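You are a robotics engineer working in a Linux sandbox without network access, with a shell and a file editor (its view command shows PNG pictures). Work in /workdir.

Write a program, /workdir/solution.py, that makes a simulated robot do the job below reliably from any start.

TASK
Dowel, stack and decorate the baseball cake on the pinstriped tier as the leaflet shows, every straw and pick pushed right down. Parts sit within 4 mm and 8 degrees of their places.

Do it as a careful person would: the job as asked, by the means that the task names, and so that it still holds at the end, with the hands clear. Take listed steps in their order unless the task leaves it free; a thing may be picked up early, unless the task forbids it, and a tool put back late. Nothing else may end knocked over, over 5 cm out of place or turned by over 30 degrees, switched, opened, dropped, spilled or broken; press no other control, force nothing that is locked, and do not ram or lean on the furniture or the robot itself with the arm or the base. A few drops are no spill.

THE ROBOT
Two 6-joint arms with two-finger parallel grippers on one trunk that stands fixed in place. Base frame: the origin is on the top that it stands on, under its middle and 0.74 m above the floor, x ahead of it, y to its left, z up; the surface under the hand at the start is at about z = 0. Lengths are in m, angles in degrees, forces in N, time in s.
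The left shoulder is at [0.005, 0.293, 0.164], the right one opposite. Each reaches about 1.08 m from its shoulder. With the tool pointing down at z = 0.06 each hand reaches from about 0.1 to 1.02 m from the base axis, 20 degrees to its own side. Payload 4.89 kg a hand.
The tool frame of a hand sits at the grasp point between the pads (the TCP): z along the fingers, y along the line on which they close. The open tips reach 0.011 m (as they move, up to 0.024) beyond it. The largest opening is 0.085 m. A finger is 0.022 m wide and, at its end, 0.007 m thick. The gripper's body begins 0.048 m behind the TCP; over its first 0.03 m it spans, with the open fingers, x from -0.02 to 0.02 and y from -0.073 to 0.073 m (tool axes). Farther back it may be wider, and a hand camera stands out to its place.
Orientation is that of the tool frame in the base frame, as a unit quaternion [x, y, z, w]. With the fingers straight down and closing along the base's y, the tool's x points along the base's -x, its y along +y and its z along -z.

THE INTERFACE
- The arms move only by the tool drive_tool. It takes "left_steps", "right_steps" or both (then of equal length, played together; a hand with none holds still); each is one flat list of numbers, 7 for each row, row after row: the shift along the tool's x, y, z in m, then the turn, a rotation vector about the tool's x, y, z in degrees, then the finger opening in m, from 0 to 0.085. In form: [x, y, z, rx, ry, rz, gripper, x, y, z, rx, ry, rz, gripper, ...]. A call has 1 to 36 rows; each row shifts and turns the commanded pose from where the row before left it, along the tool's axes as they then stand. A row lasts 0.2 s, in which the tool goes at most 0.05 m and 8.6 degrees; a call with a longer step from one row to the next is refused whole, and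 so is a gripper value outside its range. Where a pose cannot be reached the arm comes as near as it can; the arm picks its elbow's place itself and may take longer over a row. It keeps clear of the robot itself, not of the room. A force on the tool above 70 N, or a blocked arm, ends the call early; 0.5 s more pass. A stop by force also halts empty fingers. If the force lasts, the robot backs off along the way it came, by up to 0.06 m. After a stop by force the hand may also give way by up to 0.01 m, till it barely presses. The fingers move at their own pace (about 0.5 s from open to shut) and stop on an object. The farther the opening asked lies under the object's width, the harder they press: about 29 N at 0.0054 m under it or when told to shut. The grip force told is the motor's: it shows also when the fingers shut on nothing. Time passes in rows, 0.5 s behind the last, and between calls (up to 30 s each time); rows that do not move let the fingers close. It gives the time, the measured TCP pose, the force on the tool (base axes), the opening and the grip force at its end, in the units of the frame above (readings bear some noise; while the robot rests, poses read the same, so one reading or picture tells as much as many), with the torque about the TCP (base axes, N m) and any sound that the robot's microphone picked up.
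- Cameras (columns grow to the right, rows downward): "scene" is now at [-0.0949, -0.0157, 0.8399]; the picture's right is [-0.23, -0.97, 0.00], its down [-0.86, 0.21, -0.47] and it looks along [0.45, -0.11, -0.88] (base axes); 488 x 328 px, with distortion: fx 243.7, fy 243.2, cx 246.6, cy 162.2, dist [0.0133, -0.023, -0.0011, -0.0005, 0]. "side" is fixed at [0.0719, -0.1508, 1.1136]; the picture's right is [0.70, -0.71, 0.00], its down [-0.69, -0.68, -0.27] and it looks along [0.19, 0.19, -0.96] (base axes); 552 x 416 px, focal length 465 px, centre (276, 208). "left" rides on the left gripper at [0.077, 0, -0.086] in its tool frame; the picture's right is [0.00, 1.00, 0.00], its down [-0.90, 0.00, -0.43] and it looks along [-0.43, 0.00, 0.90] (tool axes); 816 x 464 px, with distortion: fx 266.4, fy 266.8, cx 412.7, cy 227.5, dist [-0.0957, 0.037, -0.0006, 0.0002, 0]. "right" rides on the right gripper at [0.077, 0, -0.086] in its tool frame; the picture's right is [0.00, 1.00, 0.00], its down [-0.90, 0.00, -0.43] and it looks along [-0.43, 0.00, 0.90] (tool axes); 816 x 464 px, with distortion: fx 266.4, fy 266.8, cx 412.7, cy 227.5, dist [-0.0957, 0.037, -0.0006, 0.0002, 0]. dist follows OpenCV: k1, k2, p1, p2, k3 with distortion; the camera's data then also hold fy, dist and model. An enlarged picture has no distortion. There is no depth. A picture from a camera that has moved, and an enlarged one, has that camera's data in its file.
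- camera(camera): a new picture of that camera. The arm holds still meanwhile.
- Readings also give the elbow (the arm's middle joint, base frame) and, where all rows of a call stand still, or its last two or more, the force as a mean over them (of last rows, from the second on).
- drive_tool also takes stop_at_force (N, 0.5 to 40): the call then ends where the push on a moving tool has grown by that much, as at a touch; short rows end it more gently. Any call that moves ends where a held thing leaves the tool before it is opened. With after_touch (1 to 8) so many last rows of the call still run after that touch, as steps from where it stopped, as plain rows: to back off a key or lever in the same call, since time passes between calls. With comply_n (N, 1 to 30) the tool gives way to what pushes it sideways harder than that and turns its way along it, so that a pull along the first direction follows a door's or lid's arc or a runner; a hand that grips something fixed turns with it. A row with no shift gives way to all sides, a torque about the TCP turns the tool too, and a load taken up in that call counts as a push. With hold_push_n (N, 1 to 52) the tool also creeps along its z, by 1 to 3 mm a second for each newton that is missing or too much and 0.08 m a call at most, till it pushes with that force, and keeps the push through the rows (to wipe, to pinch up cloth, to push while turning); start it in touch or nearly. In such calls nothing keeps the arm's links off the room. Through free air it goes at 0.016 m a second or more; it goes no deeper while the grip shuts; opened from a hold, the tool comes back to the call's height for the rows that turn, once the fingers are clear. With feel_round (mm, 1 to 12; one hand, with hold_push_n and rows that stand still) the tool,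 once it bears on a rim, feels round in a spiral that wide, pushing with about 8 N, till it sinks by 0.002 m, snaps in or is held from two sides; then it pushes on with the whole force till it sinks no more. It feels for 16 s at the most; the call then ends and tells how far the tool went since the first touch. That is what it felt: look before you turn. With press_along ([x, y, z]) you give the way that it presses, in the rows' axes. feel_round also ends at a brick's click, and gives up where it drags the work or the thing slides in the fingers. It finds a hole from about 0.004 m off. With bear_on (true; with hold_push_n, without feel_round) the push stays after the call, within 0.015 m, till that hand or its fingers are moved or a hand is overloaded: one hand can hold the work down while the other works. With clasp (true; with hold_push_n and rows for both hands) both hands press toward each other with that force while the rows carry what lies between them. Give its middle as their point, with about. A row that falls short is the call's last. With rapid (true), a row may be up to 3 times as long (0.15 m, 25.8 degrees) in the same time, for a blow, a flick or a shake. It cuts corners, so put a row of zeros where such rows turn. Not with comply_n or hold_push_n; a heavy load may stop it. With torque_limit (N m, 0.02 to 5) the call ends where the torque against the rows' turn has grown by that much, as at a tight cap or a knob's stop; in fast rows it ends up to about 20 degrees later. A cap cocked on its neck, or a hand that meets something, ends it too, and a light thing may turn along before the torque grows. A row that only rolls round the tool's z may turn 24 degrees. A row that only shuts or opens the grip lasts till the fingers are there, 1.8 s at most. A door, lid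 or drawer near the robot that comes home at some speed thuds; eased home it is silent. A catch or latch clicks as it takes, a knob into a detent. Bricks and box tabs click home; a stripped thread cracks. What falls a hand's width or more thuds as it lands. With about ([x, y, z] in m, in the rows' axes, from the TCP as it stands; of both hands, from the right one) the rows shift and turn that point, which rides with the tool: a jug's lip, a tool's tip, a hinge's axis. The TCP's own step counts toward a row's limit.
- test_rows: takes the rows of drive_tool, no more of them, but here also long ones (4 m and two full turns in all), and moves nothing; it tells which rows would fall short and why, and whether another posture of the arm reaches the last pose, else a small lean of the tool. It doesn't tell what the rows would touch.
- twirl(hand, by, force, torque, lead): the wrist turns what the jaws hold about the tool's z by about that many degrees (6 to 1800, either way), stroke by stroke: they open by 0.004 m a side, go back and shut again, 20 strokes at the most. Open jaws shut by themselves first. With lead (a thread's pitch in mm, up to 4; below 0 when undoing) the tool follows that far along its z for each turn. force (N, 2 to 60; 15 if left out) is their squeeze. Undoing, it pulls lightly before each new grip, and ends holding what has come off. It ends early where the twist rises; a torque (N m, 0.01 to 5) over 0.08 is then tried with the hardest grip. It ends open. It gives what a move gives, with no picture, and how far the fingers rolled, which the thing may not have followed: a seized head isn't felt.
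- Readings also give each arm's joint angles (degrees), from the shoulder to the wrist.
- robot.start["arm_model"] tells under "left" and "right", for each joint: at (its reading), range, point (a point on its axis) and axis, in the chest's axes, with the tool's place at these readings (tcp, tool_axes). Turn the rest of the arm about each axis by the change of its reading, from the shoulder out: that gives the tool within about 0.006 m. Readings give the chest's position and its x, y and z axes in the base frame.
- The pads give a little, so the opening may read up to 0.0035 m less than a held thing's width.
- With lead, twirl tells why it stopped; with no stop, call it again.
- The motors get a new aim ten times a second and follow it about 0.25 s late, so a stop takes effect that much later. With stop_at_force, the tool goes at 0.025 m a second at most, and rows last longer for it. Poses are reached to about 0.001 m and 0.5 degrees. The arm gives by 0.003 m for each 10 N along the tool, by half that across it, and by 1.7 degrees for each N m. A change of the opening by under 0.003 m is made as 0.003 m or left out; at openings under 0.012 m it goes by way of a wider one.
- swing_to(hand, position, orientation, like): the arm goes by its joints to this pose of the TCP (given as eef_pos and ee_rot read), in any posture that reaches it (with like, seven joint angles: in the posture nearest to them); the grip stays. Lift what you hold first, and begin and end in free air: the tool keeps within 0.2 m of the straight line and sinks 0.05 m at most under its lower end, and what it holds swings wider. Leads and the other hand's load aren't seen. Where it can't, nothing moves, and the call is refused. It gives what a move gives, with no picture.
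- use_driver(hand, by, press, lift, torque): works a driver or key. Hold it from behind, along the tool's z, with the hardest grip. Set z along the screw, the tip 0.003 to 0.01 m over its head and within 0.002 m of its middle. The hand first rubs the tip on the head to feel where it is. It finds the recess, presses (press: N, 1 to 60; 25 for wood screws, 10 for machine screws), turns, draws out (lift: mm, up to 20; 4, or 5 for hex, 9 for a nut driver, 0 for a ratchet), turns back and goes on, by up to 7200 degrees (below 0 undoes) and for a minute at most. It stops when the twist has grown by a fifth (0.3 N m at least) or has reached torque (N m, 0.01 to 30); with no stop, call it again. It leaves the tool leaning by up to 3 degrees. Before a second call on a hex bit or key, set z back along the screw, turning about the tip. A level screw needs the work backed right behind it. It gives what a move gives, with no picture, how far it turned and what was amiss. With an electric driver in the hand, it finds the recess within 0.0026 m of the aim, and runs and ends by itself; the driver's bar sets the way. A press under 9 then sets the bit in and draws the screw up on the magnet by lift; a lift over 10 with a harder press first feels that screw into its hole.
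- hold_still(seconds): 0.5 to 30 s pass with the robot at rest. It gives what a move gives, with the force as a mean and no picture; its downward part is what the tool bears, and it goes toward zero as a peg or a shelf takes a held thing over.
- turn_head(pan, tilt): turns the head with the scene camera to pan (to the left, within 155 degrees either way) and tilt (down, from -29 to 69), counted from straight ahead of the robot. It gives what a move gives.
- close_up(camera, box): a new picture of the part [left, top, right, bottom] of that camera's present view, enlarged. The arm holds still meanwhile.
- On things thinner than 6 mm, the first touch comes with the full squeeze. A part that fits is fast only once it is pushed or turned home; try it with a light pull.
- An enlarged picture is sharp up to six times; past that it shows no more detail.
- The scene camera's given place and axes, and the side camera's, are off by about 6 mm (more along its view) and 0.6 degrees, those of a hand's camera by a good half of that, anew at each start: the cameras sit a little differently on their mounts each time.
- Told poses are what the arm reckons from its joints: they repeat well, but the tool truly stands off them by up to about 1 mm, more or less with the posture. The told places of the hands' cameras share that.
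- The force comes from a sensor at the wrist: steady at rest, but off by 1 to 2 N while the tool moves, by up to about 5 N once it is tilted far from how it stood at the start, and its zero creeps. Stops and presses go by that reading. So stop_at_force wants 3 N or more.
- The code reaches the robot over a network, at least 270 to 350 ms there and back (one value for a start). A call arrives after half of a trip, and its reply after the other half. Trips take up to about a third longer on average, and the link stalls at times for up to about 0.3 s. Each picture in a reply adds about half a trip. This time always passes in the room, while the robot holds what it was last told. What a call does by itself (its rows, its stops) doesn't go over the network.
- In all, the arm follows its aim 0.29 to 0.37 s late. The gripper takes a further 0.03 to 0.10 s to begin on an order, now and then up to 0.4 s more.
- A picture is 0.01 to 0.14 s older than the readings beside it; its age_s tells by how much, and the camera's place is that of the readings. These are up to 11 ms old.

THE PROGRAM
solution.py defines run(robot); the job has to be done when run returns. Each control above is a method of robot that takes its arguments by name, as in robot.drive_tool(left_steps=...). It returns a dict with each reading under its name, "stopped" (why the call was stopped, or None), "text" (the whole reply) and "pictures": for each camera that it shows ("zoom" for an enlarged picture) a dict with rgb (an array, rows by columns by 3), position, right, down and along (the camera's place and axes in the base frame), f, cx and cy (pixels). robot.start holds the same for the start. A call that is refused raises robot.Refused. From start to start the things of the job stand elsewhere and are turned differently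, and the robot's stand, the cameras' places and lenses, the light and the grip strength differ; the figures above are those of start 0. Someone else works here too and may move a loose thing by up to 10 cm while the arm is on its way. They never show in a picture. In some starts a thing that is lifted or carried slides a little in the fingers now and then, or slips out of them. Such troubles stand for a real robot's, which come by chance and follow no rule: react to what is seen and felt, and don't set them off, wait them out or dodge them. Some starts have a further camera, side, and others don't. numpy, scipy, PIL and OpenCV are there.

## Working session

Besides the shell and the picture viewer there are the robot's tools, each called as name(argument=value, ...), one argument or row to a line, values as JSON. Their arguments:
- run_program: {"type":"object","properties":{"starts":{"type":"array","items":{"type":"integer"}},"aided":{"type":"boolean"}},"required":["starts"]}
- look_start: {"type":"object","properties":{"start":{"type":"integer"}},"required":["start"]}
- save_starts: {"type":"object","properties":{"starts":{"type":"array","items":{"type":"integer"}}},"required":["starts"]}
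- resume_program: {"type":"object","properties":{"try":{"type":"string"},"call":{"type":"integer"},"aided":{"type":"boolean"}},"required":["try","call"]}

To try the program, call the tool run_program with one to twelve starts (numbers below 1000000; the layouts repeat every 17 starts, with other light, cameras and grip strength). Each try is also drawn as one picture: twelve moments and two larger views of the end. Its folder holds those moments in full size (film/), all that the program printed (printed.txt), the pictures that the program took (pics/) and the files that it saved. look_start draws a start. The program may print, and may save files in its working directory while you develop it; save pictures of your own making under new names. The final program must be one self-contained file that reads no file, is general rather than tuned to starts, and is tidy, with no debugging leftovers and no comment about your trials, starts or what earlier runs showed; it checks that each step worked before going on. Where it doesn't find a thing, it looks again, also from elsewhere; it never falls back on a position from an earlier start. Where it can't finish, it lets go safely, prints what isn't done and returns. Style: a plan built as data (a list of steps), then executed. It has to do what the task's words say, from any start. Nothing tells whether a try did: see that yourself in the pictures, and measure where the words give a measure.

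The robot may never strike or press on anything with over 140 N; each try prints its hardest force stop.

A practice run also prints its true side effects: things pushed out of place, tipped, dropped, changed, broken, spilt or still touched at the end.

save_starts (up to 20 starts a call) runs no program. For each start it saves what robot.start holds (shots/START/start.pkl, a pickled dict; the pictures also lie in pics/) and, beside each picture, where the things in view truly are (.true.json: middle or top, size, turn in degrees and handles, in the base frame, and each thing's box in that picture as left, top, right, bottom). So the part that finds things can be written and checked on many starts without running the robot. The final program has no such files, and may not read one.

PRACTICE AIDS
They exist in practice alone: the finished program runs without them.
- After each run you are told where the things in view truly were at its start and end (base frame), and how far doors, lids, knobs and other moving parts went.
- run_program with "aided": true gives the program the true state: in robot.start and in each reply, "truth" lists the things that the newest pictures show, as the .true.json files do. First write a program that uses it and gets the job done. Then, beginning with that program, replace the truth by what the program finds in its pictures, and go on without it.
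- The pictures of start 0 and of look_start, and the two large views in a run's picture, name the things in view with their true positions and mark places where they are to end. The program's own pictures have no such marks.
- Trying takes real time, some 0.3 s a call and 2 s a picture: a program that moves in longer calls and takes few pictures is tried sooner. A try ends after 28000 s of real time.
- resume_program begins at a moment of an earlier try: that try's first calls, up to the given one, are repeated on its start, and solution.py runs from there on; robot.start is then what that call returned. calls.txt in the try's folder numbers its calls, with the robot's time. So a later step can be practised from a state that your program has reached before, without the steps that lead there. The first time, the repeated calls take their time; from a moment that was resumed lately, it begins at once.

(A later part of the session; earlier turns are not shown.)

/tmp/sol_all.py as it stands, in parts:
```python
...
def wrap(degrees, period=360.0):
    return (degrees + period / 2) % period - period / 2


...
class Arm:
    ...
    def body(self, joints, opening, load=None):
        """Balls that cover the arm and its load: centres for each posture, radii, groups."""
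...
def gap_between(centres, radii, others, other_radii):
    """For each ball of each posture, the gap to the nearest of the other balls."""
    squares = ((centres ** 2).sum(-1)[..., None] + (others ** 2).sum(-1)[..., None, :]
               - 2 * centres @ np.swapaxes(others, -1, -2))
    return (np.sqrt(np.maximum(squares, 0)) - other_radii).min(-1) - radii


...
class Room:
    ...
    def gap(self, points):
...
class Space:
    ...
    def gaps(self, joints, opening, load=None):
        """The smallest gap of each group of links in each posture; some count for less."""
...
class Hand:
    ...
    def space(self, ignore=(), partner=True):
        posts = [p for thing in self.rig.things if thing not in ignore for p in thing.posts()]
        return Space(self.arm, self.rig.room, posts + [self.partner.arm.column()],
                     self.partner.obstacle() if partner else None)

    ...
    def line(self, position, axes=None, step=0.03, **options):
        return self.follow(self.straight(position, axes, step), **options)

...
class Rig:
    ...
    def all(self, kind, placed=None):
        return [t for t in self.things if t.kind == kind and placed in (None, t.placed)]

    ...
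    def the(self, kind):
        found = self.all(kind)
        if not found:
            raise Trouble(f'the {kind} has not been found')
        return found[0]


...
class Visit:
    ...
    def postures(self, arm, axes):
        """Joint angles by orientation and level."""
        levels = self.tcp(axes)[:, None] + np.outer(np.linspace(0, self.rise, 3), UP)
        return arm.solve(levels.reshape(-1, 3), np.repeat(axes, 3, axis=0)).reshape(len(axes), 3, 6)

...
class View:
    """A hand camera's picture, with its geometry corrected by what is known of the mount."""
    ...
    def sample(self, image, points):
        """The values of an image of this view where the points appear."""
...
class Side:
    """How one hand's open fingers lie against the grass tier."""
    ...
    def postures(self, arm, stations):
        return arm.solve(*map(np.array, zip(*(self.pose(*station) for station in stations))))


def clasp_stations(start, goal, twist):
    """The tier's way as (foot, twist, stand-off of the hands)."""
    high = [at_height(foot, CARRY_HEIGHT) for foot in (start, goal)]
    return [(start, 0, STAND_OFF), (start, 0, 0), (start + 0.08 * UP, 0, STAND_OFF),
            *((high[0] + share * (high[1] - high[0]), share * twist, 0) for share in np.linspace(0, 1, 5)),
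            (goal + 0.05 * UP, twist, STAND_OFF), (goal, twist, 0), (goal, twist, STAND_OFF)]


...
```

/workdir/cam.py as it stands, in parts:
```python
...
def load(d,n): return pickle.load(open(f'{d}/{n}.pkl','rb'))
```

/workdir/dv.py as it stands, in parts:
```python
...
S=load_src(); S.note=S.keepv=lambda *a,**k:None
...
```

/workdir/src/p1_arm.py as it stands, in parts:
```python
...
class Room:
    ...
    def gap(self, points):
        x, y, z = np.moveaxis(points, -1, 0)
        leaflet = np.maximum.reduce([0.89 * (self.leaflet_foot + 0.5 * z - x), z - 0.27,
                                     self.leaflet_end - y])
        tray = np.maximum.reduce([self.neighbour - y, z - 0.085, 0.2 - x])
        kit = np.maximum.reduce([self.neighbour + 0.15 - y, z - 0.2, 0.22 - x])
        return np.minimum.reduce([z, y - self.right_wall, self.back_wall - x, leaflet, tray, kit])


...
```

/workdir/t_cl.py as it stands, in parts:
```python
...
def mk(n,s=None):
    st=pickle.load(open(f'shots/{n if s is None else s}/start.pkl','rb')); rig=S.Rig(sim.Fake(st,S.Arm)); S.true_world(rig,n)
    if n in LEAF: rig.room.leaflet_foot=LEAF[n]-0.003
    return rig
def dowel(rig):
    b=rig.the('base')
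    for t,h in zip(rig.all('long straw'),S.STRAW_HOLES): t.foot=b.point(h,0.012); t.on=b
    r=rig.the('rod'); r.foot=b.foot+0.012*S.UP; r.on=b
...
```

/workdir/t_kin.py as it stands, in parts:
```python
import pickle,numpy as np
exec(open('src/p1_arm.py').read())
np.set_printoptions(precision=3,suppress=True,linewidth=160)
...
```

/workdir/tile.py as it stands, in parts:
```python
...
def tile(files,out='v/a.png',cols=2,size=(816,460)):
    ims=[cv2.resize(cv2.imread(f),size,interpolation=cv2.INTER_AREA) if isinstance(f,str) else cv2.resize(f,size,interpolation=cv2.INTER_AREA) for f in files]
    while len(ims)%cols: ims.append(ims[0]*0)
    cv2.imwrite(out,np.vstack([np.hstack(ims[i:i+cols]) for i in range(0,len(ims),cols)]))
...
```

```bash
cd /workdir && cat src/p7_sticks.py src/p8_grass.py src/dev.py && tail -30 src/truths.py | cut -c1-220 && cat t_cl.py t_cl2.py dv.py sim.py mk.sh
```

```text
# ---------------------------------------------------------------- straws, rod and picks

STICK_OPENING = 0.03
HOVER = 0.014


def lower(hand, position, step, force):
    """Goes down till it is there or touches; gives the push that it then rests with."""
    before = hand.force
    hand.line(position, step=step, stop_at_force=force)
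    return float((hand.force - before)[2])


def stick_visits(stick, tier, hole):
    """The strokes that take a stick from its rack and set it into a hole."""
    kind = STICKS[stick.kind]
    pick = Visit(stick.foot + kind.grip * UP, max(RACK_TOP - kind.racked + 0.015, 0.045), STICK_OPENING,
                 [stick.top - 0.003 * UP], [stick])
    depth = min(kind.sink, kind.grip - finger_reach(0) - 0.002)
    place = Visit(hole + (kind.grip - depth) * UP, depth + HOVER, kind.width + 0.012,
                  [hole + 0.003 * UP], [stick], tier)
    return pick, place


def plan_stick(rig, kind, tier, hole, yaw):
    """Chooses a stick of this kind and the stance for it."""
    flat, trouble = STICKS[kind].flat, Trouble(f'no {kind} is left')
    for stick in sorted(rig.all(kind, placed=False), key=lambda stick: apart(stick.foot, Arm.SHOULDER)):
        options = {}
        if flat:
            options = dict(yaws=stick.yaw + np.arange(180, 540, flat),
                           turns=yaw - stick.yaw + np.arange(0, 360, flat))
        try:
            return stick, choose_stance(rig.hands, *stick_visits(stick, tier, hole), **options)
        except Trouble as error:
            trouble = error
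    raise trouble


def take_stick(stance, stick, pick):
    """Draws the stick out of its rack."""
    hand, kind = stance.hand, STICKS[stick.kind]
    hand.opening = STICK_OPENING
    hand.travel(pick.postures(hand.arm, stance.pick_axes[None])[0, -1])
    view = close_up(hand, [stick.top, stick.top - 0.03 * UP], 0.035)
    seen, score = fit_stick(view, stick)
    keepv(view, 'pre_' + stick.kind, stick=stick.foot, yaw=stick.yaw, kind=stick.kind)  # dev
    note('pre', stick.kind, hand.name, stance.tilt, round(score, 2), round(likeness([view], seen), 2), ((seen.foot - stick.foot)[:2] * 1000).round(1))  # dev
    if score < 0.3:
        raise Trouble(f'the {stick.kind} is not where it was')
    stick.foot = seen.foot
    spot = stick.foot + kind.grip * UP
    rows = hand.straight(at_height(spot, hand.position[2] - 0.008), stance.pick_axes)
    push = hand.force
    stopped = hand.follow(rows + hand.straight(spot, step=0.005, start=rows[-1]), stop_at_force=5)
    note('down', stopped, ((hand.position - spot) * 1000).round(1), (hand.force - push).round(1))  # dev
    hand.grip(kind.width - 0.0015)
    note('grip', hand.width, hand.squeeze, (hand.force - push).round(1))  # dev
    hand.load = stick.as_load(hand.position, hand.axes)
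    held = hand.axes.T @ (stick.foot - hand.position)
    stopped = hand.line(hand.position + pick.rise * UP, step=0.015)
    note('lift', stopped, hand.width, hand.squeeze, (hand.force - push).round(1))  # dev
    return held


def aim_stick(hand, stick, held, hole):
    """Looks at the held stick's end and the hole; gives both as seen."""
    kind = STICKS[stick.kind]
    tip = hand.position + hand.axes @ held
    view = close_up(hand, [tip + 0.025 * UP, hole], 0.018)
    keepv(view, 'aim_' + stick.kind, tip=tip, hole=hole, kind=stick.kind)  # dev
    seen = fit_tip(view, tip, kind.stem)
    if seen is not None:
        note('tipoff', (hand.axes.T @ (seen - tip) * 1000).round(1))  # dev
        tip = seen
    seen = fit_hole(view, hole, kind.stem + 0.0003, tip, kind.stem)
    return tip, hole if seen is None else seen


def insert_stick(stance, stick, held, place, hole):
    hand, kind = stance.hand, STICKS[stick.kind]
    hand.travel(place.postures(hand.arm, stance.place_axes[None])[0, -1], [stick])
    tip, hole = aim_stick(hand, stick, held, hole)
    mouth = hand.position + hole - tip
    hand.line(mouth + 0.003 * UP, stance.place_axes, step=0.006)
    note('mouth', ((hand.position - mouth) * 1000).round(1))  # dev
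    keepv(close_up(hand, [hole + 0.025 * UP, hole], 0.018), 'mouth_' + stick.kind, tip=tip + hand.position - mouth + hole - tip, hole=hole, kind=stick.kind)  # dev
    push = hand.force
    lower(hand, mouth - 0.003 * UP, 0.0007, 3)
    note('entry', hand.rig.state['stopped'], ((hand.position - mouth) * 1000).round(1), (hand.force - push).round(1))  # dev
    if hand.rig.state['stopped']:
        raise Trouble('missed')
    depth = min(kind.sink + 0.03, kind.grip - finger_reach(0) - 0.002)
    lower(hand, mouth - depth * UP, 0.001 if 'straw' not in stick.kind else 0.004, 4)
    note('home', hand.rig.state['stopped'], ((hand.position - mouth) * 1000).round(1), (hand.force - push).round(1))  # dev
    hand.grip(kind.width + 0.012)
    hand.load = None
    stick.foot = hole - kind.sink * UP
    hand.line(hand.position + 0.045 * UP)
    keepv(close_up(hand, [stick.top, hole], 0.03), 'after_' + stick.kind, stick=stick.foot, hole=hole, kind=stick.kind)  # dev


def set_stick(rig, kind, tier, hole, yaw=0):
    tier = rig.the(tier)
    hole, yaw = tier.point(hole, TOPS[tier.kind]), tier.yaw + yaw
    stick, stance = plan_stick(rig, kind, tier, hole, yaw)
    pick, place = stick_visits(stick, tier, hole)
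    held = take_stick(stance, stick, pick)
    insert_stick(stance, stick, held, place, hole)
    stick.on, stick.yaw = tier, yaw


# ---------------------------------------------------------------- the grass tier

CLASP_OPENING, CLASP_PUSH, STAND_OFF = 0.07, 6.0, 0.012
CLASP_LEANS = (34, 30, 38, 44, 52, -12, -22)
CARRY_HEIGHT = 0.215


@dataclass(frozen=True)
class Side:
    """How one hand's open fingers lie against the grass tier."""
    azimuth: float
    lean: float         # outward; above 0 with the camera on the inside, else on the outside

    def pose(self, foot, twist=0.0, stand_off=0.0):
        sine, cosine = np.sin(np.radians(abs(self.lean))), np.cos(np.radians(self.lean))
        reach, azimuth = finger_reach(CLASP_OPENING), self.azimuth + twist
        radius = np.sqrt(GRASS_RADIUS ** 2 - CLASP_OPENING ** 2 / 4) + reach * sine + 0.011 * cosine - 0.004
        height = 0.044 + reach * cosine - 0.011 * sine
        return (foot + (radius + stand_off) * toward(azimuth) + height * UP,
                fingers_down(azimuth + 180 * (self.lean > 0), self.lean))

    def postures(self, arm, stations):
        return arm.solve(*map(np.array, zip(*(self.pose(*station) for station in stations))))


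def clasp_stations(start, goal, twist):
    """The tier's way as (foot, twist, stand-off of the hands)."""
    high = [at_height(foot, CARRY_HEIGHT) for foot in (start, goal)]
    return [(start, 0, STAND_OFF), (start, 0, 0), (start + 0.08 * UP, 0, STAND_OFF),
            *((high[0] + share * (high[1] - high[0]), share * twist, 0) for share in np.linspace(0, 1, 5)),
            (goal + 0.05 * UP, twist, STAND_OFF), (goal, twist, 0), (goal, twist, STAND_OFF)]


def crowding(gap):
    """The cost of tight gaps; inf if one is too tight."""
    cost = ((np.maximum(0.015 - gap, 0) / 0.005) ** 2).sum(-1)
    return np.where((gap < LEAST_GAP + 0.0005).any(-1), np.inf, cost)


def plan_clasp(rig, grass, goal, twist):
    """The best way to carry the tier between both hands, as (cost, sides, twist), or None."""
    stations, options = clasp_stations(grass.foot, goal, twist), []
    for hand, offset in zip(rig.hands, (0, 180)):
        sides = [Side(azimuth + offset, lean) for azimuth in range(0, 360, 6) for lean in CLASP_LEANS]
        joints = np.array([side.postures(hand.arm, stations) for side in sides])
        fluent = np.flatnonzero(abs(np.diff(joints, axis=1)).max((1, 2)) < 60)
        space = hand.space([grass], partner=False)
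        gap = space.gaps(joints[fluent].reshape(-1, 6), CLASP_OPENING).reshape(-1, len(stations), LOAD + 1).min(1)
        gap[:, HOUSING] = np.minimum(gap[:, HOUSING], space.shoulder_gap(hand.joints[0], joints[fluent, -1, 0]))
        cost = crowding(gap) + np.maximum(25 - joints[fluent, :, 2].min(1), 0) / 5
        options.append([(c + 3 * (sides[i].lean < 0) + abs(abs(sides[i].lean) - 36) / 20, sides[i], joints[i])
                        for c, i in zip(cost, fluent) if np.isfinite(c)])
    pairs = [(a, b) for a, b in itertools.product(*options)
             if b[1].azimuth - a[1].azimuth == 180 and max(a[1].lean, b[1].lean) > 0]
    best = None
    for a, b in sorted(pairs, key=lambda pair: pair[0][0] + pair[1][0]):
        if best and best[0] <= a[0] + b[0]:
            break
        bodies = [hand.arm.body(option[2], CLASP_OPENING)[:2] for hand, option in zip(rig.hands, (a, b))]
        gap = gap_between(*bodies[0], *bodies[1]).min()
        cost = a[0] + b[0] + (max(0.03 - gap, 0) / 0.01) ** 2
        if gap > 0.008 and (best is None or cost < best[0]):
            best = (cost, (a[1], b[1]), twist)
    return best


import pickle, time
np.set_printoptions(precision=4, suppress=True, linewidth=170, legacy='1.25')
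DEV = dict(n=0, rig=None, log=None)
def note(*a):
    if DEV['log'] is None: DEV['log'] = open('log.txt', 'w')
    print('%4.0f' % (DEV['rig'].state['time_s'] if DEV['rig'] else 0), *a, file=DEV['log'], flush=True)
def tr(rig, *names):
    t = rig.state.get('truth') or []
    t = t['things'] if isinstance(t, dict) else t
    return [x for x in t if any(n in x['name'] for n in names)]
def brief(ts): return ' '.join('%s%s y%s t%s z%s' % (t['name'][:4], t['centre'], t['yaw'], t['tilt'], t['foot_top_z']) for t in ts)
def keepv(view, name, **more):
    d = {k: x for k, x in view.__dict__.items() if k not in ('tones', '_logs')}; d['rgb'] = cv2.imencode('.png', view.rgb[:, :, ::-1])[1]
    DEV['n'] += 1
    pickle.dump(dict(view=d, truth=DEV['rig'] and DEV['rig'].state.get('truth'), **more), open('%03d_%s.pkl' % (DEV['n'], name.replace(' ', '_')), 'wb'))
def save_world(rig, name):
    ts = rig.things
    pickle.dump(dict(things=[(t.kind, t.foot, t.yaw, ts.index(t.on) if t.on else None) for t in ts], room=astuple(rig.room), lenses={k: {a: b for a, b in p.items()} for k, p in rig.lenses.items() if k in ('left', 'right')},
                     hands=[(h.mount, h.grey, h.opening) for h in rig.hands], calls=DEV.get('calls')), open(name + '.world', 'wb'))
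def load_world(rig, w):
    rig.things = [Thing(k, np.array(f), y) for k, f, y, _ in w['things']]
    for t, x in zip(rig.things, w['things']): t.on = None if x[3] is None else rig.things[x[3]]
    rig.room = Room(*w['room']); rig.lenses = w['lenses']
    for h, x in zip(rig.hands, w['hands']): h.mount, h.grey, h.opening = x


WORLDS = [[('base', [0.359, -0.081, 0.0], -178.0, None), ('grass', [0.398, 0.171, 0.0], -180.0, None), ('ball', [0.427, -0.385, 0.0], -148.0, None), ('rack', [0.1755, 0.1745, 0.0], 93.0, None), ('long straw', [0.1561, 0.

def true_world(rig, layout=None):
    if layout is None:
        ts = tr(rig, 'pinstr', 'grass', 'baseball')
        key = {'pin': 0, 'gra': 1, 'bas': 2}
        layout = int(np.argmin([sum(apart(t['centre'], w[key[t['name'][:3]]][1]) for t in ts) for w in WORLDS]))
    w = WORLDS[layout]
    rig.things = [Thing(k, np.array(f), y) for k, f, y, _ in w]
    for t, x in zip(rig.things, w): t.on = None if x[3] is None else rig.things[x[3]]
    bound_room(rig); b = rig.things[0].foot
    rig.room.right_wall, rig.room.leaflet_end = b[1] - 0.49, b[1] - 0.07
    rig.room.leaflet_foot = max(rig.room.leaflet_foot, max(rig.things[0].foot[0] + 0.155, rig.things[1].foot[0] + 0.092))
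    return layout
from dv import *
import time,sys
exec(open('src/truths.py').read(),S.__dict__)
LEAF={4:0.526,8:0.526,12:0.48}
def mk(n,s=None):
    st=pickle.load(open(f'shots/{n if s is None else s}/start.pkl','rb')); rig=S.Rig(sim.Fake(st,S.Arm)); S.true_world(rig,n)
    if n in LEAF: rig.room.leaflet_foot=LEAF[n]-0.003
    return rig
def dowel(rig):
    b=rig.the('base')
    for t,h in zip(rig.all('long straw'),S.STRAW_HOLES): t.foot=b.point(h,0.012); t.on=b
    r=rig.the('rod'); r.foot=b.foot+0.012*S.UP; r.on=b
if __name__=='__main__':
  for n,to in [(n,None) for n in range(17)]+[(4,(0.373,-0.5)),(8,(0.385,-0.47)),(12,(0.36,-0.555)),(4,(0.39,-0.43)),(8,(0.395,-0.425)),(12,(0.355,-0.431))]:
    rig=mk(n); b,g=rig.the('base'),rig.the('grass')
    if to: b.foot=np.array([*to,0])
    dowel(rig); t0=time.time(); d=S.wrap(b.yaw-g.yaw,120); out=[]
    for tw_ in ([d,d-np.sign(d)*120] if abs(d)>30 else [d]):
        p=S.plan_clasp(rig,g,b.top,tw_); out.append(p and 'c%.1f az%d l%d,%d tw%d'%(p[0],p[1][0].azimuth,p[1][0].lean,p[1][1].lean,p[2]))
    print(n,to,out,'%.1fs'%(time.time()-t0))
from t_cl import *
def diag(n,to=None,leans=(30,38,52,-12,-22)):
    rig=mk(n); b,g=rig.the('base'),rig.the('grass')
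    if to: b.foot=np.array([*to,0])
    dowel(rig); d=S.wrap(b.yaw-g.yaw,120); st=S.clasp_stations(g.foot,b.top,d); print('layout',n,to,'g',g.foot[:2],'b',b.foot[:2],rig.room)
    for hand,off in zip(rig.hands,(0,180)):
        for lean in leans:
            row=''
            for az in range(0,360,6):
                q=S.Side(az+off,lean).postures(hand.arm,st); ok=np.isfinite(q).all(1)
                if not ok.all(): row+='r' if not ok[:5].all() else 'R'; continue
                if abs(np.diff(q,axis=0)).max()>60: row+='j'; continue
                sp=hand.space([g],False); gap=sp.gaps(q,0.07); bad=gap<S.LEAST_GAP+0.0005
                if bad.any():
                    i,k=np.argwhere(bad)[0]; row+=('huagl' if i<5 else 'HUAGL')[k]
                elif sp.shoulder_gap(hand.joints[0],q[-1:,0])[0]<0: row+='S'
                else: row+=str(min(9,int(gap[:,1:4].min()*500)))
            print('%5s %3d %s'%(hand.name,lean,row))
print('          '+''.join('%-5d'%a for a in range(0,360,30)))
for a in eval(sys.argv[1]): diag(*a)
import os,pickle,cv2,numpy as np,glob
G={}
def load_src():
    src=''.join(open(f).read() for f in sorted(glob.glob('/workdir/src/p[0-9]*.py')))
    import types,sys
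    m=types.ModuleType('sol'); sys.modules['sol']=m; open('/tmp/sol_all.py','w').write(src); exec(compile(src,'/tmp/sol_all.py','exec'),m.__dict__); return m
S=load_src(); S.note=S.keepv=lambda *a,**k:None
np.set_printoptions(precision=4,suppress=True,linewidth=170)
def lv(path):
    d=pickle.load(open(path,'rb')); v=S.View.__new__(S.View); v.__dict__.update(d['view']); v.rgb=np.ascontiguousarray(cv2.imdecode(v.rgb,1)[:,:,::-1]); v.extra={k:x for k,x in d.items() if k!='view'}
    if getattr(v,'grey',None) is None:
        v.grey=v.measure_grey()
        if 'first_' not in path:
            h='left' if 'left.pkl' in path else 'right' if 'right.pkl' in path else None
            h=h or ('left' if 'straw' in path or 'rod' in path else 'right')
            f=lv(os.path.dirname(path)+'/first_%s.pkl'%h); v.grey=f.grey
    return v
def bgr(v): return np.ascontiguousarray(v.rgb[:,:,::-1])
from tile import tile
import sim,os
def tw(s):
    w=sim.world(s%17,S.__dict__); return w
def of(w,k): return [t for t in w if t.kind==k]
FIRST=[d for d in sorted(glob.glob('runs/018_start*')+glob.glob('runs/020_start*'))]
D20=sorted(glob.glob('runs/020_start*'))
def sn(d): return int(d.split('start')[-1])
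def mount_of(d):
    f=d+'/mount.pkl'
    if not os.path.exists(f):
        fs=sorted(glob.glob(d+'/cal*.pkl')); h=fs[0].split('_')[-1][:-4]
        pickle.dump((h,S.fit_mount([lv(x) for x in fs+[d+'/first_%s.pkl'%h]],of(tw(sn(d)),'base')[0])),open(f,'wb'))
    return pickle.load(open(f,'rb'))
"""kinematic stand-in for the robot, and a world built from the truth files"""
import pickle,json,glob,numpy as np
from scipy.spatial.transform import Rotation as _R
np.set_printoptions(precision=3,suppress=True,linewidth=170)
class Fake:
    class Refused(Exception): pass
    def __init__(s,start,Arm):
        s.start=start; s.st={k:v for k,v in start.items() if k!='pictures'}; s.arms={h:Arm(h) for h in('left','right')}; s.rows=0; s.calls=0
    def drive_tool(s,**k):
        s.calls+=1; n=0
        for h in('left','right'):
            if h+'_steps' not in k: continue
            r=np.array(k[h+'_steps']).reshape(-1,7); assert len(r)<=36; n=len(r)
            p=np.array(s.st[h+'_eef_pos']); R=_R.from_quat(s.st[h+'_ee_rot']).as_matrix()
            for x in r:
                assert np.linalg.norm(x[:3])<=0.05 and np.linalg.norm(x[3:6])<=8.6,x
                p=p+R@x[:3]; R=R@_R.from_rotvec(x[3:6],degrees=True).as_matrix()
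            a=s.arms[h]; lo,hi=a.LOW,a.HIGH; a.LOW=lo-4; a.HIGH=hi+4; q=a.solve(p,R)[0]; a.LOW,a.HIGH=lo,hi
            if not np.isfinite(q).all(): print('   !! unreachable',h,p); q=np.delete(s.st[h+'_joint angles'],2)
            s.st[h+'_eef_pos']=p; s.st[h+'_ee_rot']=_R.from_matrix(R).as_quat(); s.st[h+'_joint angles']=np.insert(q,2,0); s.st[h+'_grip_width']=r[-1,6]
        s.rows+=n; s.st['stopped']=None
        return dict(s.st)
def truth(s):
    th={}
    for f in glob.glob(f'/workdir/shots/{s}/pics/*.true.json'):
        for t in json.load(open(f))['things']: th[(t['name'],tuple(t['centre']))]=t
    return list(th.values())
def world(s,G):
    Thing,turn,SLOTS,STICKS=G['Thing'],G['turn'],G['SLOTS'],G['STICKS']
    th=truth(s); get=lambda n:[t for t in th if t['name']==n]; out=[]
    for n,k in(('pinstriped tier','base'),('grass tier','grass'),('baseball tier','ball')):
        t=get(n)[0]; out.append(Thing(k,np.array([*t['centre'][:2],0.]),t['yaw']-90))
    P=np.array([t['centre'] for n in('long dowel straw','short dowel straw','centre rod') for t in get(n)]); c=P.mean(0); c[2]=0
    r1=Thing('rack',c,get('centre rod')[0]['yaw'])
    C=get('bat candle'); y=C[0]['yaw']
    if len(C)==5: c=np.mean([t['centre'] for t in C],0)-turn('z',y)@np.mean([SLOTS[i] for i in(0,1,2,3,6)],0)
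    else: c=np.array(C[0]['centre'])-turn('z',y)@SLOTS[6]
    c[2]=0; r2=Thing('rack',c,y)
    for r,ks in((r1,['long straw']+['short straw']*3+['long straw']*3+['rod']),(r2,['candle']*4+['yellow pennant','star','candle','red pennant'])):
        out.append(r)
        for k,sl in zip(ks,SLOTS): out.append(Thing(k,r.point(sl,STICKS[k].racked),r.yaw+(180 if k in('yellow pennant','star') else 0)))
    return out
#!/bin/sh
cd /workdir; cat src/p[0-9]*.py src/dev.py "$@" > solution.py
```

View /workdir/start0/pics/000_side.png

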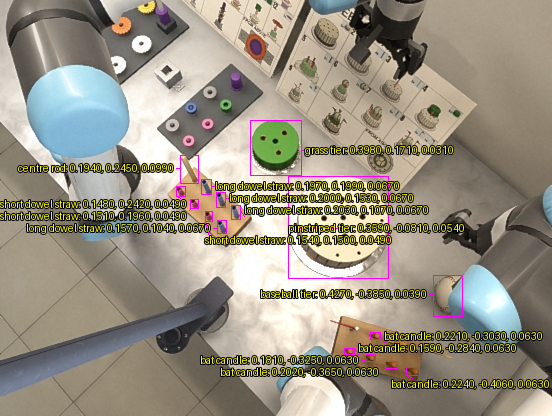

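```bash
cd /workdir && python3 -c "
from t_cl import *
for n in range(17):
    rig=mk(n); print(n,*['%s %s %d'%(t.kind,t.foot[:2].round(3),t.yaw) for t in rig.things if t.kind in S.TOPS], 'leaf %.3f nb %.3f'%(rig.room.leaflet_foot,rig.room.neighbour))
"; ls runs | tail -5; cat e11.py 2>/dev/null | head -80
```

```text
0 base [ 0.359 -0.081] -178 grass [0.398 0.171] -180 ball [ 0.427 -0.385] -148 rack [0.176 0.174] 93 rack [ 0.212 -0.334] 118 leaf 0.514 nb 0.302
1 base [ 0.329 -0.012] -181 grass [0.416 0.222] -174 ball [ 0.577 -0.231] -250 rack [0.254 0.243] 93 rack [ 0.253 -0.284] 61 leaf 0.508 nb 0.370
2 base [ 0.353 -0.121] -183 grass [0.44  0.161] -173 ball [ 0.45  -0.379] -33 rack [0.288 0.124] 94 rack [ 0.25 -0.4 ] 106 leaf 0.532 nb 0.253
3 base [ 0.362 -0.035] -181 grass [0.345 0.266] -181 ball [ 0.373 -0.254] 3 rack [0.186 0.235] 80 rack [ 0.214 -0.307] 102 leaf 0.517 nb 0.364
4 base [ 0.315 -0.429] -184 grass [ 0.431 -0.18 ] -176 ball [ 0.369 -0.666] -117 rack [ 0.283 -0.162] 90 rack [ 0.206 -0.723] 86 leaf 0.523 nb -0.036
5 base [ 0.298 -0.067] -182 grass [0.399 0.203] -180 ball [ 0.404 -0.3  ] -264 rack [0.233 0.191] 97 rack [ 0.204 -0.36 ] 115 leaf 0.491 nb 0.319
6 base [ 0.354 -0.025] -1 grass [0.418 0.243] -163 ball [ 0.49  -0.252] 74 rack [0.244 0.232] 78 rack [ 0.209 -0.325] 113 leaf 0.510 nb 0.361
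7 base [ 0.352 -0.223] -180 grass [0.442 0.009] -177 ball [ 0.517 -0.555] -234 rack [0.266 0.013] 86 rack [ 0.36  -0.553] 95 leaf 0.534 nb 0.141
8 base [ 0.369 -0.425] -179 grass [ 0.428 -0.161] -170 ball [ 0.439 -0.676] -44 rack [ 0.282 -0.183] 94 rack [ 0.204 -0.691] 98 leaf 0.523 nb -0.055
9 base [ 0.39  -0.124] -180 grass [0.433 0.146] -183 ball [ 0.566 -0.334] -108 rack [0.198 0.132] 107 rack [ 0.304 -0.424] 84 leaf 0.545 nb 0.262
10 base [ 0.333 -0.119] 5 grass [0.362 0.116] -172 ball [ 0.465 -0.385] -119 rack [0.181 0.135] 104 rack [ 0.256 -0.461] 68 leaf 0.488 nb 0.265
11 base [ 0.307 -0.08 ] -183 grass [0.35  0.181] -198 ball [ 0.47  -0.315] -41 rack [0.172 0.173] 85 rack [ 0.272 -0.41 ] 108 leaf 0.462 nb 0.301
12 base [ 0.315 -0.431] -184 grass [ 0.382 -0.194] -185 ball [ 0.424 -0.78 ] 0 rack [ 0.178 -0.169] 96 rack [ 0.14  -0.678] 93 leaf 0.477 nb -0.041
13 base [ 0.266 -0.079] -176 grass [0.386 0.207] -179 ball [ 0.575 -0.311] -31 rack [0.18 0.18] 69 rack [ 0.282 -0.356] 104 leaf 0.478 nb 0.310
14 base [ 0.365 -0.132] -178 grass [0.433 0.105] -181 ball [ 0.535 -0.433] -101 rack [0.247 0.134] 84 rack [ 0.233 -0.434] 80 leaf 0.525 nb 0.262
15 base [ 0.384 -0.128] -184 grass [0.404 0.168] -176 ball [ 0.518 -0.33 ] 4 rack [0.189 0.131] 85 rack [ 0.251 -0.431] 62 leaf 0.539 nb 0.260
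16 base [ 0.34  -0.032] -180 grass [0.435 0.193] -175 ball [ 0.588 -0.235] -154 rack [0.21  0.214] 86 rack [ 0.266 -0.328] 116 leaf 0.527 nb 0.341
025_start19
025_start24
025_start26
025_start28
025_start39
def run(robot):
    rig = Rig(robot); R, L = rig.right, rig.left
    true_world(rig, TRUTHS[0])
    def test(h, qs, tag):
        P, A = h.arm.poses(np.array(qs, float)); p, a = h.position, h.axes; rows = []
        for g, ga in zip(P, A):
            rows += [*(a.T @ (g - p)), *rotation_between(a, ga), h.opening]; p, a = g, ga
        r = robot.test_rows(**{h.name + '_steps': [float(v) for v in rows]})
        print(tag, r['text'][:420].replace('\n', ' '))
    R.travel(np.array([70, -5, 30, 25, 90, 0.])); L.opening = 0.03
    L.travel(np.array([55, 35, 60, 95, 90, 0.]))
    for q2, q3 in ((30, 70), (45, 55), (62, 30)):
        qs = [[q1, q2, q3, q2 + q3, 90, 0] for q1 in range(60, 90, 1)]
        test(L, qs, 'mast q2=%d' % q2)
        print('   mine', np.round(Space(L.arm, Room(), []).gaps(qs, 0.03)[::3, 1] * 1000))
    snap(rig, 'left', 'l0')
    L.travel(L.arm.solve([0.3, -0.1, 0.35], fingers_down(180, 25))[0]); 
    L.line(L.position, fingers_down(180, 70)); snap(rig, 'left', 'mast0')
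    L.line(np.array([0.3, 0.1, 0.35]), fingers_down(180, 70)); snap(rig, 'left', 'mast1')
    L.line(np.array([0.3, -0.1, 0.35]), fingers_down(180, 0))
    R.travel(np.array([40, -5, 30, 25, 90, 0.]))
    for z, yaw in ((0.16, 70), (0.35, 70)):
        P = [np.array([x, -0.31, z]) for x in np.arange(0.25, 0.0, -0.008)]
        qs = L.arm.solve(P, fingers_down(yaw, 0)); qs = qs[np.isfinite(qs).all(1)]
        test(L, qs, 'hand z=%.2f' % z)
        c, r, g = L.arm.body(qs, 0.03); gap = gap_between(c, r, *R.obstacle())
        print('   mine', np.round(gap.min(1)[::2] * 1000), np.round(Space(L.arm, Room(), []).gaps(qs, 0.03)[::2, 1] * 1000))
```

```bash
cd /workdir && cat > t_cl3.py <<'E'
from t_cl import *
def diag(n,to=None,leans=(22,26,30,38,52,65,-12,-22,-35)):
    rig=mk(n); b,g=rig.the('base'),rig.the('grass')
    if to: b.foot=np.array([*to,0])
    dowel(rig); d=S.wrap(b.yaw-g.yaw,120); st=S.clasp_stations(g.foot,b.top,d); print('layout',n,to)
    res=[]
    for az in range(0,360,6):
        op=[]
        for hand,off in zip(rig.hands,(0,180)):
            o=[]
            for lean in leans:
                q=S.Side(az+off,lean).postures(hand.arm,st)
                if not np.isfinite(q).all() or abs(np.diff(q,axis=0)).max()>60: continue
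                sp=hand.space([g],False); gap=sp.gaps(q,0.07)
                if (gap<S.LEAST_GAP+0.0005).any(): continue
                o.append((lean,q,gap[:,1:4].min()))
            op.append(o)
        for a in op[0]:
            for c in op[1]:
                A=rig.left.arm.body(a[1],0.07); B=rig.right.arm.body(c[1],0.07)
                gp=S.gap_between(A[0],A[1],B[0],B[1]); i,k=np.unravel_index(gp.argmin(),gp.shape)
                res.append((round(min(gp.min(),a[2],c[2])*1000),az,a[0],c[0],round(gp.min()*1000),'st%d g%d'%(i,A[2][k]),round(a[2]*1000),round(c[2]*1000)))
    for r in sorted(res,reverse=True)[:7]: print('  ',r)
    print('  inward:',[r for r in sorted(res,reverse=True) if max(r[2:4])>0][:3])
for a in eval(sys.argv[1]): diag(*a)
E
python3 t_cl3.py "[(2,),(3,),(13,),(0,),(12,(0.36,-0.5))]"
```

```text
layout 2 None
  inward: []
layout 3 None
   (11, 192, -12, -12, 16, 'st7 g2', 12, 11)
   (7, 354, 26, -12, 8, 'st0 g1', 33, 7)
   (7, 354, 22, -12, 14, 'st0 g1', 32, 7)
   (5, 198, -12, -12, 12, 'st7 g2', 12, 5)
   (0, 354, 30, -12, 0, 'st0 g1', 33, 7)
   (0, 348, 26, -12, 0, 'st3 g2', 36, 11)
   (-2, 348, 30, -12, -2, 'st3 g2', 35, 11)
  inward: [(7, 354, 26, -12, 8, 'st0 g1', 33, 7), (7, 354, 22, -12, 14, 'st0 g1', 32, 7), (0, 354, 30, -12, 0, 'st0 g1', 33, 7)]
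layout 13 None
   (5, 90, -12, 26, 27, 'st4 g3', 5, 15)
   (5, 90, -12, 22, 18, 'st6 g3', 5, 31)
   (5, 90, -12, -12, 31, 'st4 g3', 5, 16)
   (5, 90, -12, -22, 51, 'st9 g3', 5, 28)
   (-93, 270, 52, -12, -93, 'st3 g2', 15, 5)
   (-100, 270, 38, -12, -100, 'st5 g2', 33, 5)
   (-100, 270, -12, -12, -100, 'st3 g2', 40, 5)
  inward: [(5, 90, -12, 26, 27, 'st4 g3', 5, 15), (5, 90, -12, 22, 18, 'st6 g3', 5, 31), (-93, 270, 52, -12, -93, 'st3 g2', 15, 5)]
layout 0 None
   (20, 204, -22, 22, 34, 'st7 g2', 37, 20)
   (19, 114, -12, 26, 27, 'st5 g3', 19, 20)
   (19, 114, -12, -12, 31, 'st1 g3', 19, 27)
   (18, 204, -12, 22, 18, 'st4 g3', 40, 20)
   (18, 156, -12, 22, 18, 'st3 g3', 22, 20)
   (18, 132, -12, 38, 55, 'st9 g3', 18, 24)
   (18, 132, -12, 30, 37, 'st4 g3', 18, 32)
  inward: [(20, 204, -22, 22, 34, 'st7 g2', 37, 20), (19, 114, -12, 26, 27, 'st5 g3', 19, 20), (18, 204, -12, 22, 18, 'st4 g3', 40, 20)]
layout 12 (0.36, -0.5)
   (10, 66, 22, -12, 18, 'st3 g3', 10, 39)
   (10, 66, 22, -22, 37, 'st1 g3', 10, 19)
   (10, 66, -22, 26, 47, 'st4 g3', 10, 21)
   (10, 66, -22, 22, 37, 'st1 g3', 10, 22)
   (10, 66, -22, -12, 51, 'st3 g3', 10, 39)
   (10, 66, -22, -22, 64, 'st10 g3', 10, 19)
   (6, 66, 22, 26, 6, 'st5 g3', 10, 21)
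  inward: [(10, 66, 22, -12, 18, 'st3 g3', 10, 39), (10, 66, 22, -22, 37, 'st1 g3', 10, 19), (10, 66, -22, 26, 47, 'st4 g3', 10, 21)]
```

```bash
cd /workdir && python3 t_cl2.py "[(2,None,(22,30,45,-12,-22)),(13,None,(22,30,45,-12,-22))]"; ls runs/011*; grep -n "clasp" e*.py | head
```

```text
          0    30   60   90   120  150  180  210  240  270  300  330  
layout 2 None g [0.44  0.161] b [ 0.353 -0.121] Room(right_wall=np.float64(-0.611), back_wall=0.7, leaflet_foot=np.float64(0.532), leaflet_end=np.float64(-0.191), neighbour=np.float64(0.253))
 left  22 ggggggggggggggggggggaaaRRrrrr199887656799999999999999851gggg
 left  30 aaaaaagggggggggggaaaaaaRrrrrra888865557999999999999862gaaaaa
 left  45 aaaaaaaaaaaaaaaaaaaarrrrrrrrrgggggg22354ggagg29RRRRRRRRRRaaa
 left -12 gggggggggggggggggggggggggggg269999866689999999999999RRRrrrrr
 left -22 ggggggggggggggggggggaaaaaaaaa19988765673ggggg1799994RRrrrrrr
right  22 998871Rrraaaa2489999999851gggggggggrrrrrrrrrgggggggggggggg15
right  30 8731aaRrraaaaaaaa6999862gaaaaaaarrrrrrrrrrrrrrrgggggggggggg5
right  45 gggaaRRrrRRRRaaaaa384aaaaaaaaarrrrrrrrrrrrrrrrrrraaagggggggg
right -12 999986668999999999999972gggggggggggRrrrrgggggggggggggggggg26
right -22 998871aaaaaaagg1799994ggggggggggggRrrrrrrrrrgggggggggggggg15
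layout 13 None g [0.386 0.207] b [ 0.266 -0.079] Room(right_wall=np.float64(-0.569), back_wall=0.7, leaflet_foot=np.float64(0.478), leaflet_end=np.float64(-0.14900000000000002), neighbour=np.float64(0.3097595122678489))
 left  22 ggggggggggggggggggggRrrrrrrrrr99999999999999999999999851gggg
 left  30 aaaaaagggggggggggggrrrrrrrrrrrr89999999999999999999862gaaaaa
 left  45 aaaaaaaaaaaaahhhhhrrrrrrrrrrrrrrA59999951gg39999984aaaaaaaaa
 left -12 ggggggggggggggg2gggggggggg14899999999999999999999RRRRRrrrrrr
 left -22 rggggggggggggggggggggrrrrrrrrr9999999995222489999RRRRRrrrrrr
right  22 UUAAAARrrrAA37999999999851ggggaaaagrrrrrrrrrrrrggggggggggAAA
right  30 UUAAAaRrrraaaaaa89999862gaaaaaaarrrrrrrrrrrrrrrrrggggggggAAU
right  45 UUUaRRRrrrRRRaaa29984aaaaaaaaarrrrrrrrrrrrrrrrrrrrraguugggAU
right -12 AAAAAAAAAAAAA14899999972gggggggggggRRrrrrgggg2ggggggggggAAAA
right -22 UUAAAAAAAAAA2489999994ggggggggaaaaRrrrrrrrrrrrrggggggggggAAA
calls.txt
cl.pkl
cl.png
cr.pkl
cr.png
cr2.pkl
cr2.png
cr3.pkl
cr3.png
film
film.png
pics
printed.txt
solution.py
e5.py:14:    carry(b,c,[0,0,0],n=10,clasp=True,hold_push_n=6,tag='clasp')
e5.py:15:    carry(b,c,[0,0,0],n=5,clasp=True,hold_push_n=6,tag='clasp')
e5.py:17:    carry(b,c,[0,0,0.02],n=8,clasp=True,hold_push_n=6,tag='lift'); c=c+[0,0,0.02]
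e5.py:20:    carry(b,c,[0,0,0],turn=20,n=8,clasp=True,hold_push_n=6,tag='turn')
e5.py:22:    carry(b,c,[0,0,-0.02],n=10,clasp=True,hold_push_n=6,tag='down')
```

```bash
cd /workdir && ls runs | tr '\n' ' '; ls runs/025_start19 | tr '\n' ' '; ls shots | tr '\n' ' '; cat tile.py t_v.py
```

```text
002_start0 003_start6 004_start4 005_start0 006_start0 007_start0 008_start0 009_start0 010_start0 011_start0 012_start1 013_start1 014_start0 015_start0 015_start12 016_start4 017_start0 018_start17 018_start18 018_start19 018_start20 018_start21 018_start22 018_start23 018_start24 018_start25 018_start27 018_start29 018_start30 020_start19 020_start20 020_start21 020_start22 020_start24 020_start25 020_start26 020_start27 020_start28 020_start31 020_start32 020_start33 021_start34 021_start35 021_start39 022_start0 022_start1 022_start19 022_start20 022_start22 022_start23 022_start24 022_start26 022_start27 022_start28 023_start22 023_start23 023_start27 023_start28 024_start22 024_start23 024_start27 024_start28 024_start39 025_start1 025_start19 025_start24 025_start26 025_start28 025_start39 calls.txt film film.png log.txt pics printed.txt solution.py 0 1 10 11 12 13 14 15 16 17 18 19 2 20 21 22 23 24 25 26 27 28 29 3 30 31 32 33 4 5 6 7 8 9 import cv2,numpy as np,sys
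def tile(files,out='v/a.png',cols=2,size=(816,460)):
    ims=[cv2.resize(cv2.imread(f),size,interpolation=cv2.INTER_AREA) if isinstance(f,str) else cv2.resize(f,size,interpolation=cv2.INTER_AREA) for f in files]
    while len(ims)%cols: ims.append(ims[0]*0)
    cv2.imwrite(out,np.vstack([np.hstack(ims[i:i+cols]) for i in range(0,len(ims),cols)]))
if __name__=='__main__':
    d=sys.argv[1]; tile([f'{d}/{n}.png' for n in sys.argv[2:]])
from dv import *
import sys
ims=[]
for pat in sys.argv[2:]:
    for f in sorted(glob.glob(pat)):
        v=lv(f); im=bgr(v); cv2.putText(im,f.split('start')[-1][:-4],(5,22),0,0.8,(0,0,255),2); ims.append(im)
c=int(sys.argv[1]); tile(ims,cols=c,size=(1632//c,928//c))
```

```bash
cd /workdir && cat > t_nb.py <<'E'
from t_cl import *
ims=[]
for n in range(17):
    st=pickle.load(open(f'shots/{n}/start.pkl','rb')); rig=mk(n); g=rig.the('grass')
    p=st['pictures']; key='side' if 'side' in p else 'scene'
    if key=='scene' and 'side' in pickle.load(open(f'shots/{n+17}/start.pkl','rb'))['pictures']:
        p=pickle.load(open(f'shots/{n+17}/start.pkl','rb'))['pictures']; key='side'
    v=S.View(p[key],rig.left)
    xs=np.arange(0.2,-0.3,-0.002); ys=np.arange(0.35,-0.1,-0.002)
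    grid=g.foot+np.stack([*np.meshgrid(xs,ys,indexing='ij'),np.zeros((len(xs),len(ys)))],-1)
    im=v.sample(v.rgb,grid)[:,:,::-1].copy()
    y=int((0.35-(rig.room.neighbour-g.foot[1]))/0.002); cv2.line(im,(y,0),(y,250),(0,0,255),1)
    cv2.putText(im,'%d %s'%(n,key),(3,245),0,0.5,(255,0,0),2); ims.append(im)
tile(ims,cols=6,size=(270,300))
E
python3 t_nb.py
```

```text
(no output)
```

View /workdir/v/a.png

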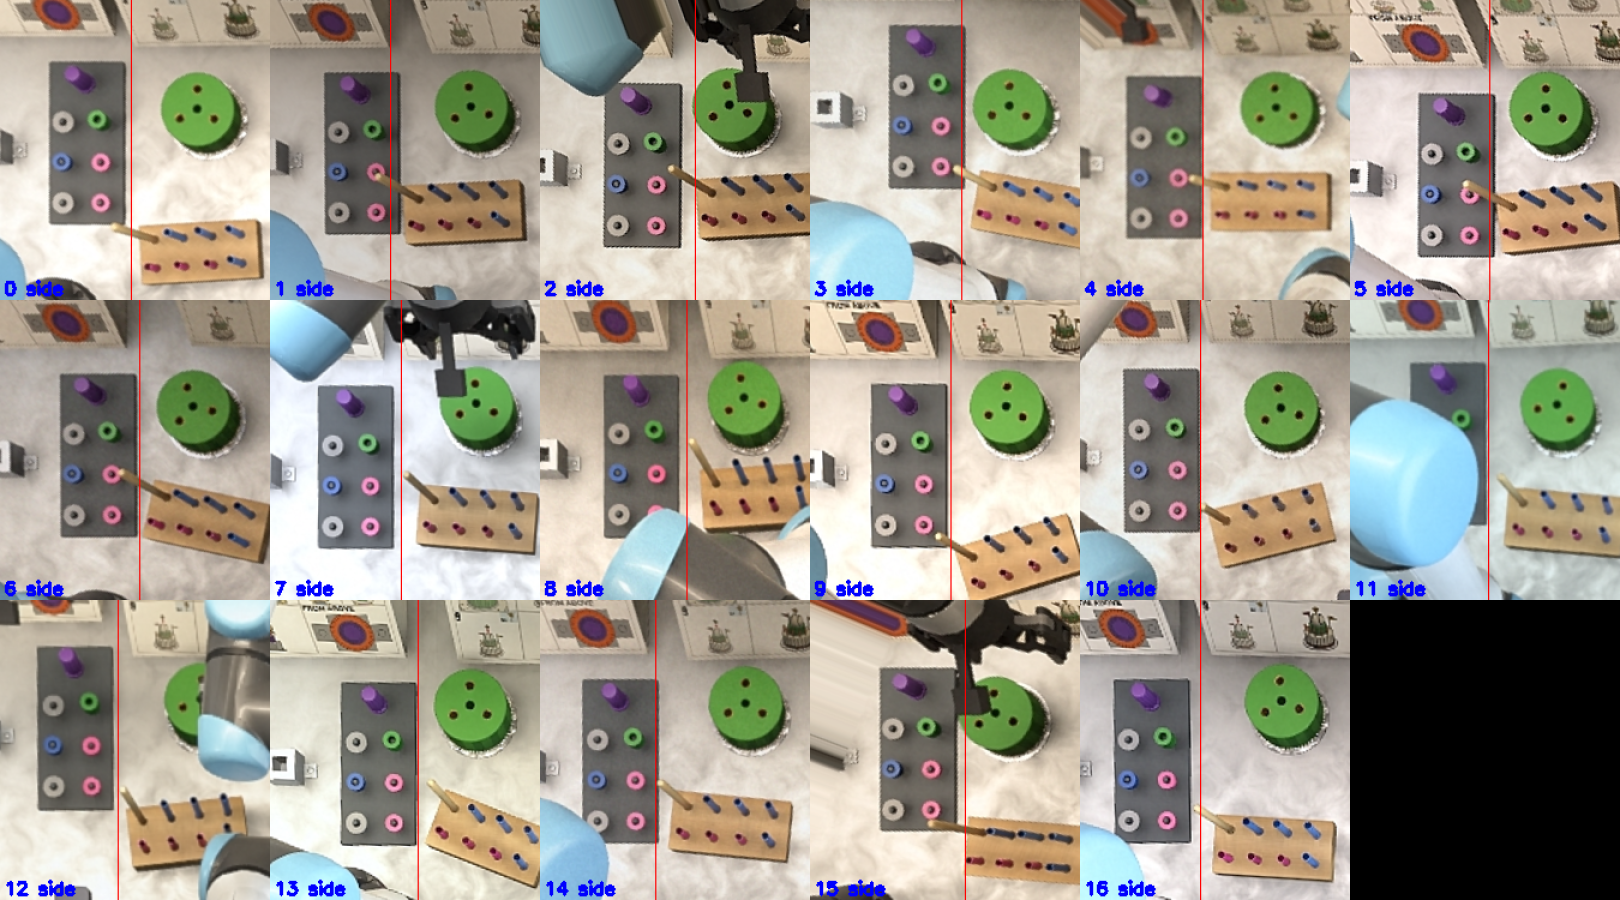

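```bash
cd /workdir && python3 - <<'E'
import re
f='src/p1_arm.py'; s=open(f).read()
s=s.replace("""        tray = np.maximum.reduce([self.neighbour - y, z - 0.085, 0.2 - x])
""","""        tray = np.maximum.reduce([self.neighbour - y, 0.7 * (self.neighbour - y + z - 0.025),
                                  z - 0.085, 0.2 - x])
""")
open(f,'w').write(s)
f='src/p8_grass.py'; s=open(f).read()
s=s.replace("CLASP_LEANS = (34, 30, 38, 44, 52, -12, -22)","CLASP_LEANS = (22, 26, 30, 38, 46, -12, -22)")
open(f,'w').write(s)
E
python3 t_cl.py; cat e5.py
```

```text
0 None ['c1.4 az192 l38,22 tw2'] 1.9s
1 None ['c2.6 az114 l22,46 tw-7'] 1.6s
2 None ['c2.2 az108 l22,38 tw-10'] 1.6s
3 None ['c4.5 az120 l-12,30 tw0'] 1.6s
4 None [None] 1.3s
5 None ['c0.8 az108 l22,38 tw-2'] 1.7s
6 None ['c4.2 az114 l-22,30 tw42', 'c4.5 az54 l30,-12 tw-78'] 2.7s
7 None ['c4.3 az120 l-12,38 tw-3'] 1.7s
8 None ['c4.3 az108 l-12,38 tw-9'] 1.4s
9 None ['c1.9 az54 l38,38 tw3'] 1.4s
10 None ['c4.2 az18 l26,-22 tw57', 'c0.6 az204 l38,26 tw-63'] 2.1s
11 None ['c4.3 az126 l-12,38 tw15'] 1.3s
12 None [None] 0.7s
13 None ['c0.6 az102 l26,38 tw3'] 1.0s
14 None ['c4.5 az120 l-12,30 tw3'] 1.5s
15 None ['c0.4 az18 l30,38 tw-8'] 1.1s
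16 None ['c2.8 az114 l22,38 tw-5'] 1.4s
4 (0.373, -0.5) ['c8.6 az78 l22,38 tw-8'] 1.0s
8 (0.385, -0.47) ['c3.7 az72 l22,38 tw-9'] 1.1s
12 (0.36, -0.555) [None] 1.0s
4 (0.39, -0.43) ['c4.5 az120 l-12,30 tw-8'] 1.2s
8 (0.395, -0.425) ['c2.6 az60 l26,30 tw-9'] 0.9s
12 (0.355, -0.431) ['c5.8 az54 l26,-12 tw1'] 0.8s
def run(robot):
    b = B(robot)
    c = A([0.398,0.171,0.04]); tau=38; w=0.07
    s = np.sqrt(0.058**2-(w/2)**2)+0.017
    RL,RR=down(90,tau),down(-90,tau)
    y=A([0,1.,0])
    b.go('left',c+y*(s+0.02)+[0,0,0.25],RL,op=w)
    b.go('right',c-y*(s+0.02)+[0,0,0.25],RR,op=w)
    b.move({'left':(c+y*(s+0.01),RL,w),'right':(c-y*(s+0.01),RR,w)},step=0.025)
    print(b.last['left_joint angles'],b.last['right_joint angles'])
    b.call('hold_still',seconds=0.5); b.show('left'); b.show('right')
    b.call('close_up',camera='side',box=[190,70,370,220])
    b.move({'left':(c+y*(s+0.002),RL,w),'right':(c-y*(s+0.002),RR,w)},step=0.004)
    carry(b,c,[0,0,0],n=10,clasp=True,hold_push_n=6,tag='clasp')
    carry(b,c,[0,0,0],n=5,clasp=True,hold_push_n=6,tag='clasp')
    b.zoom_at('left',c,150,'cl'); T(b,'grass tier')
    carry(b,c,[0,0,0.02],n=8,clasp=True,hold_push_n=6,tag='lift'); c=c+[0,0,0.02]
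    b.call('hold_still',seconds=2); b.show('left'); b.show('right')
    b.zoom_at('right',c,150,'cr'); T(b,'grass tier')
    carry(b,c,[0,0,0],turn=20,n=8,clasp=True,hold_push_n=6,tag='turn')
    b.zoom_at('right',c,150,'cr2'); T(b,'grass tier')
    carry(b,c,[0,0,-0.02],n=10,clasp=True,hold_push_n=6,tag='down')
    b.zoom_at('right',c,150,'cr3'); T(b,'grass tier')
    u=Rz(20)@y
    b.move({'left':(b.pose('left')[0]+u*0.015,b.pose('left')[1],w),'right':(b.pose('right')[0]-u*0.015,b.pose('right')[1],w)},step=0.005)
    print('.'*1500)
```

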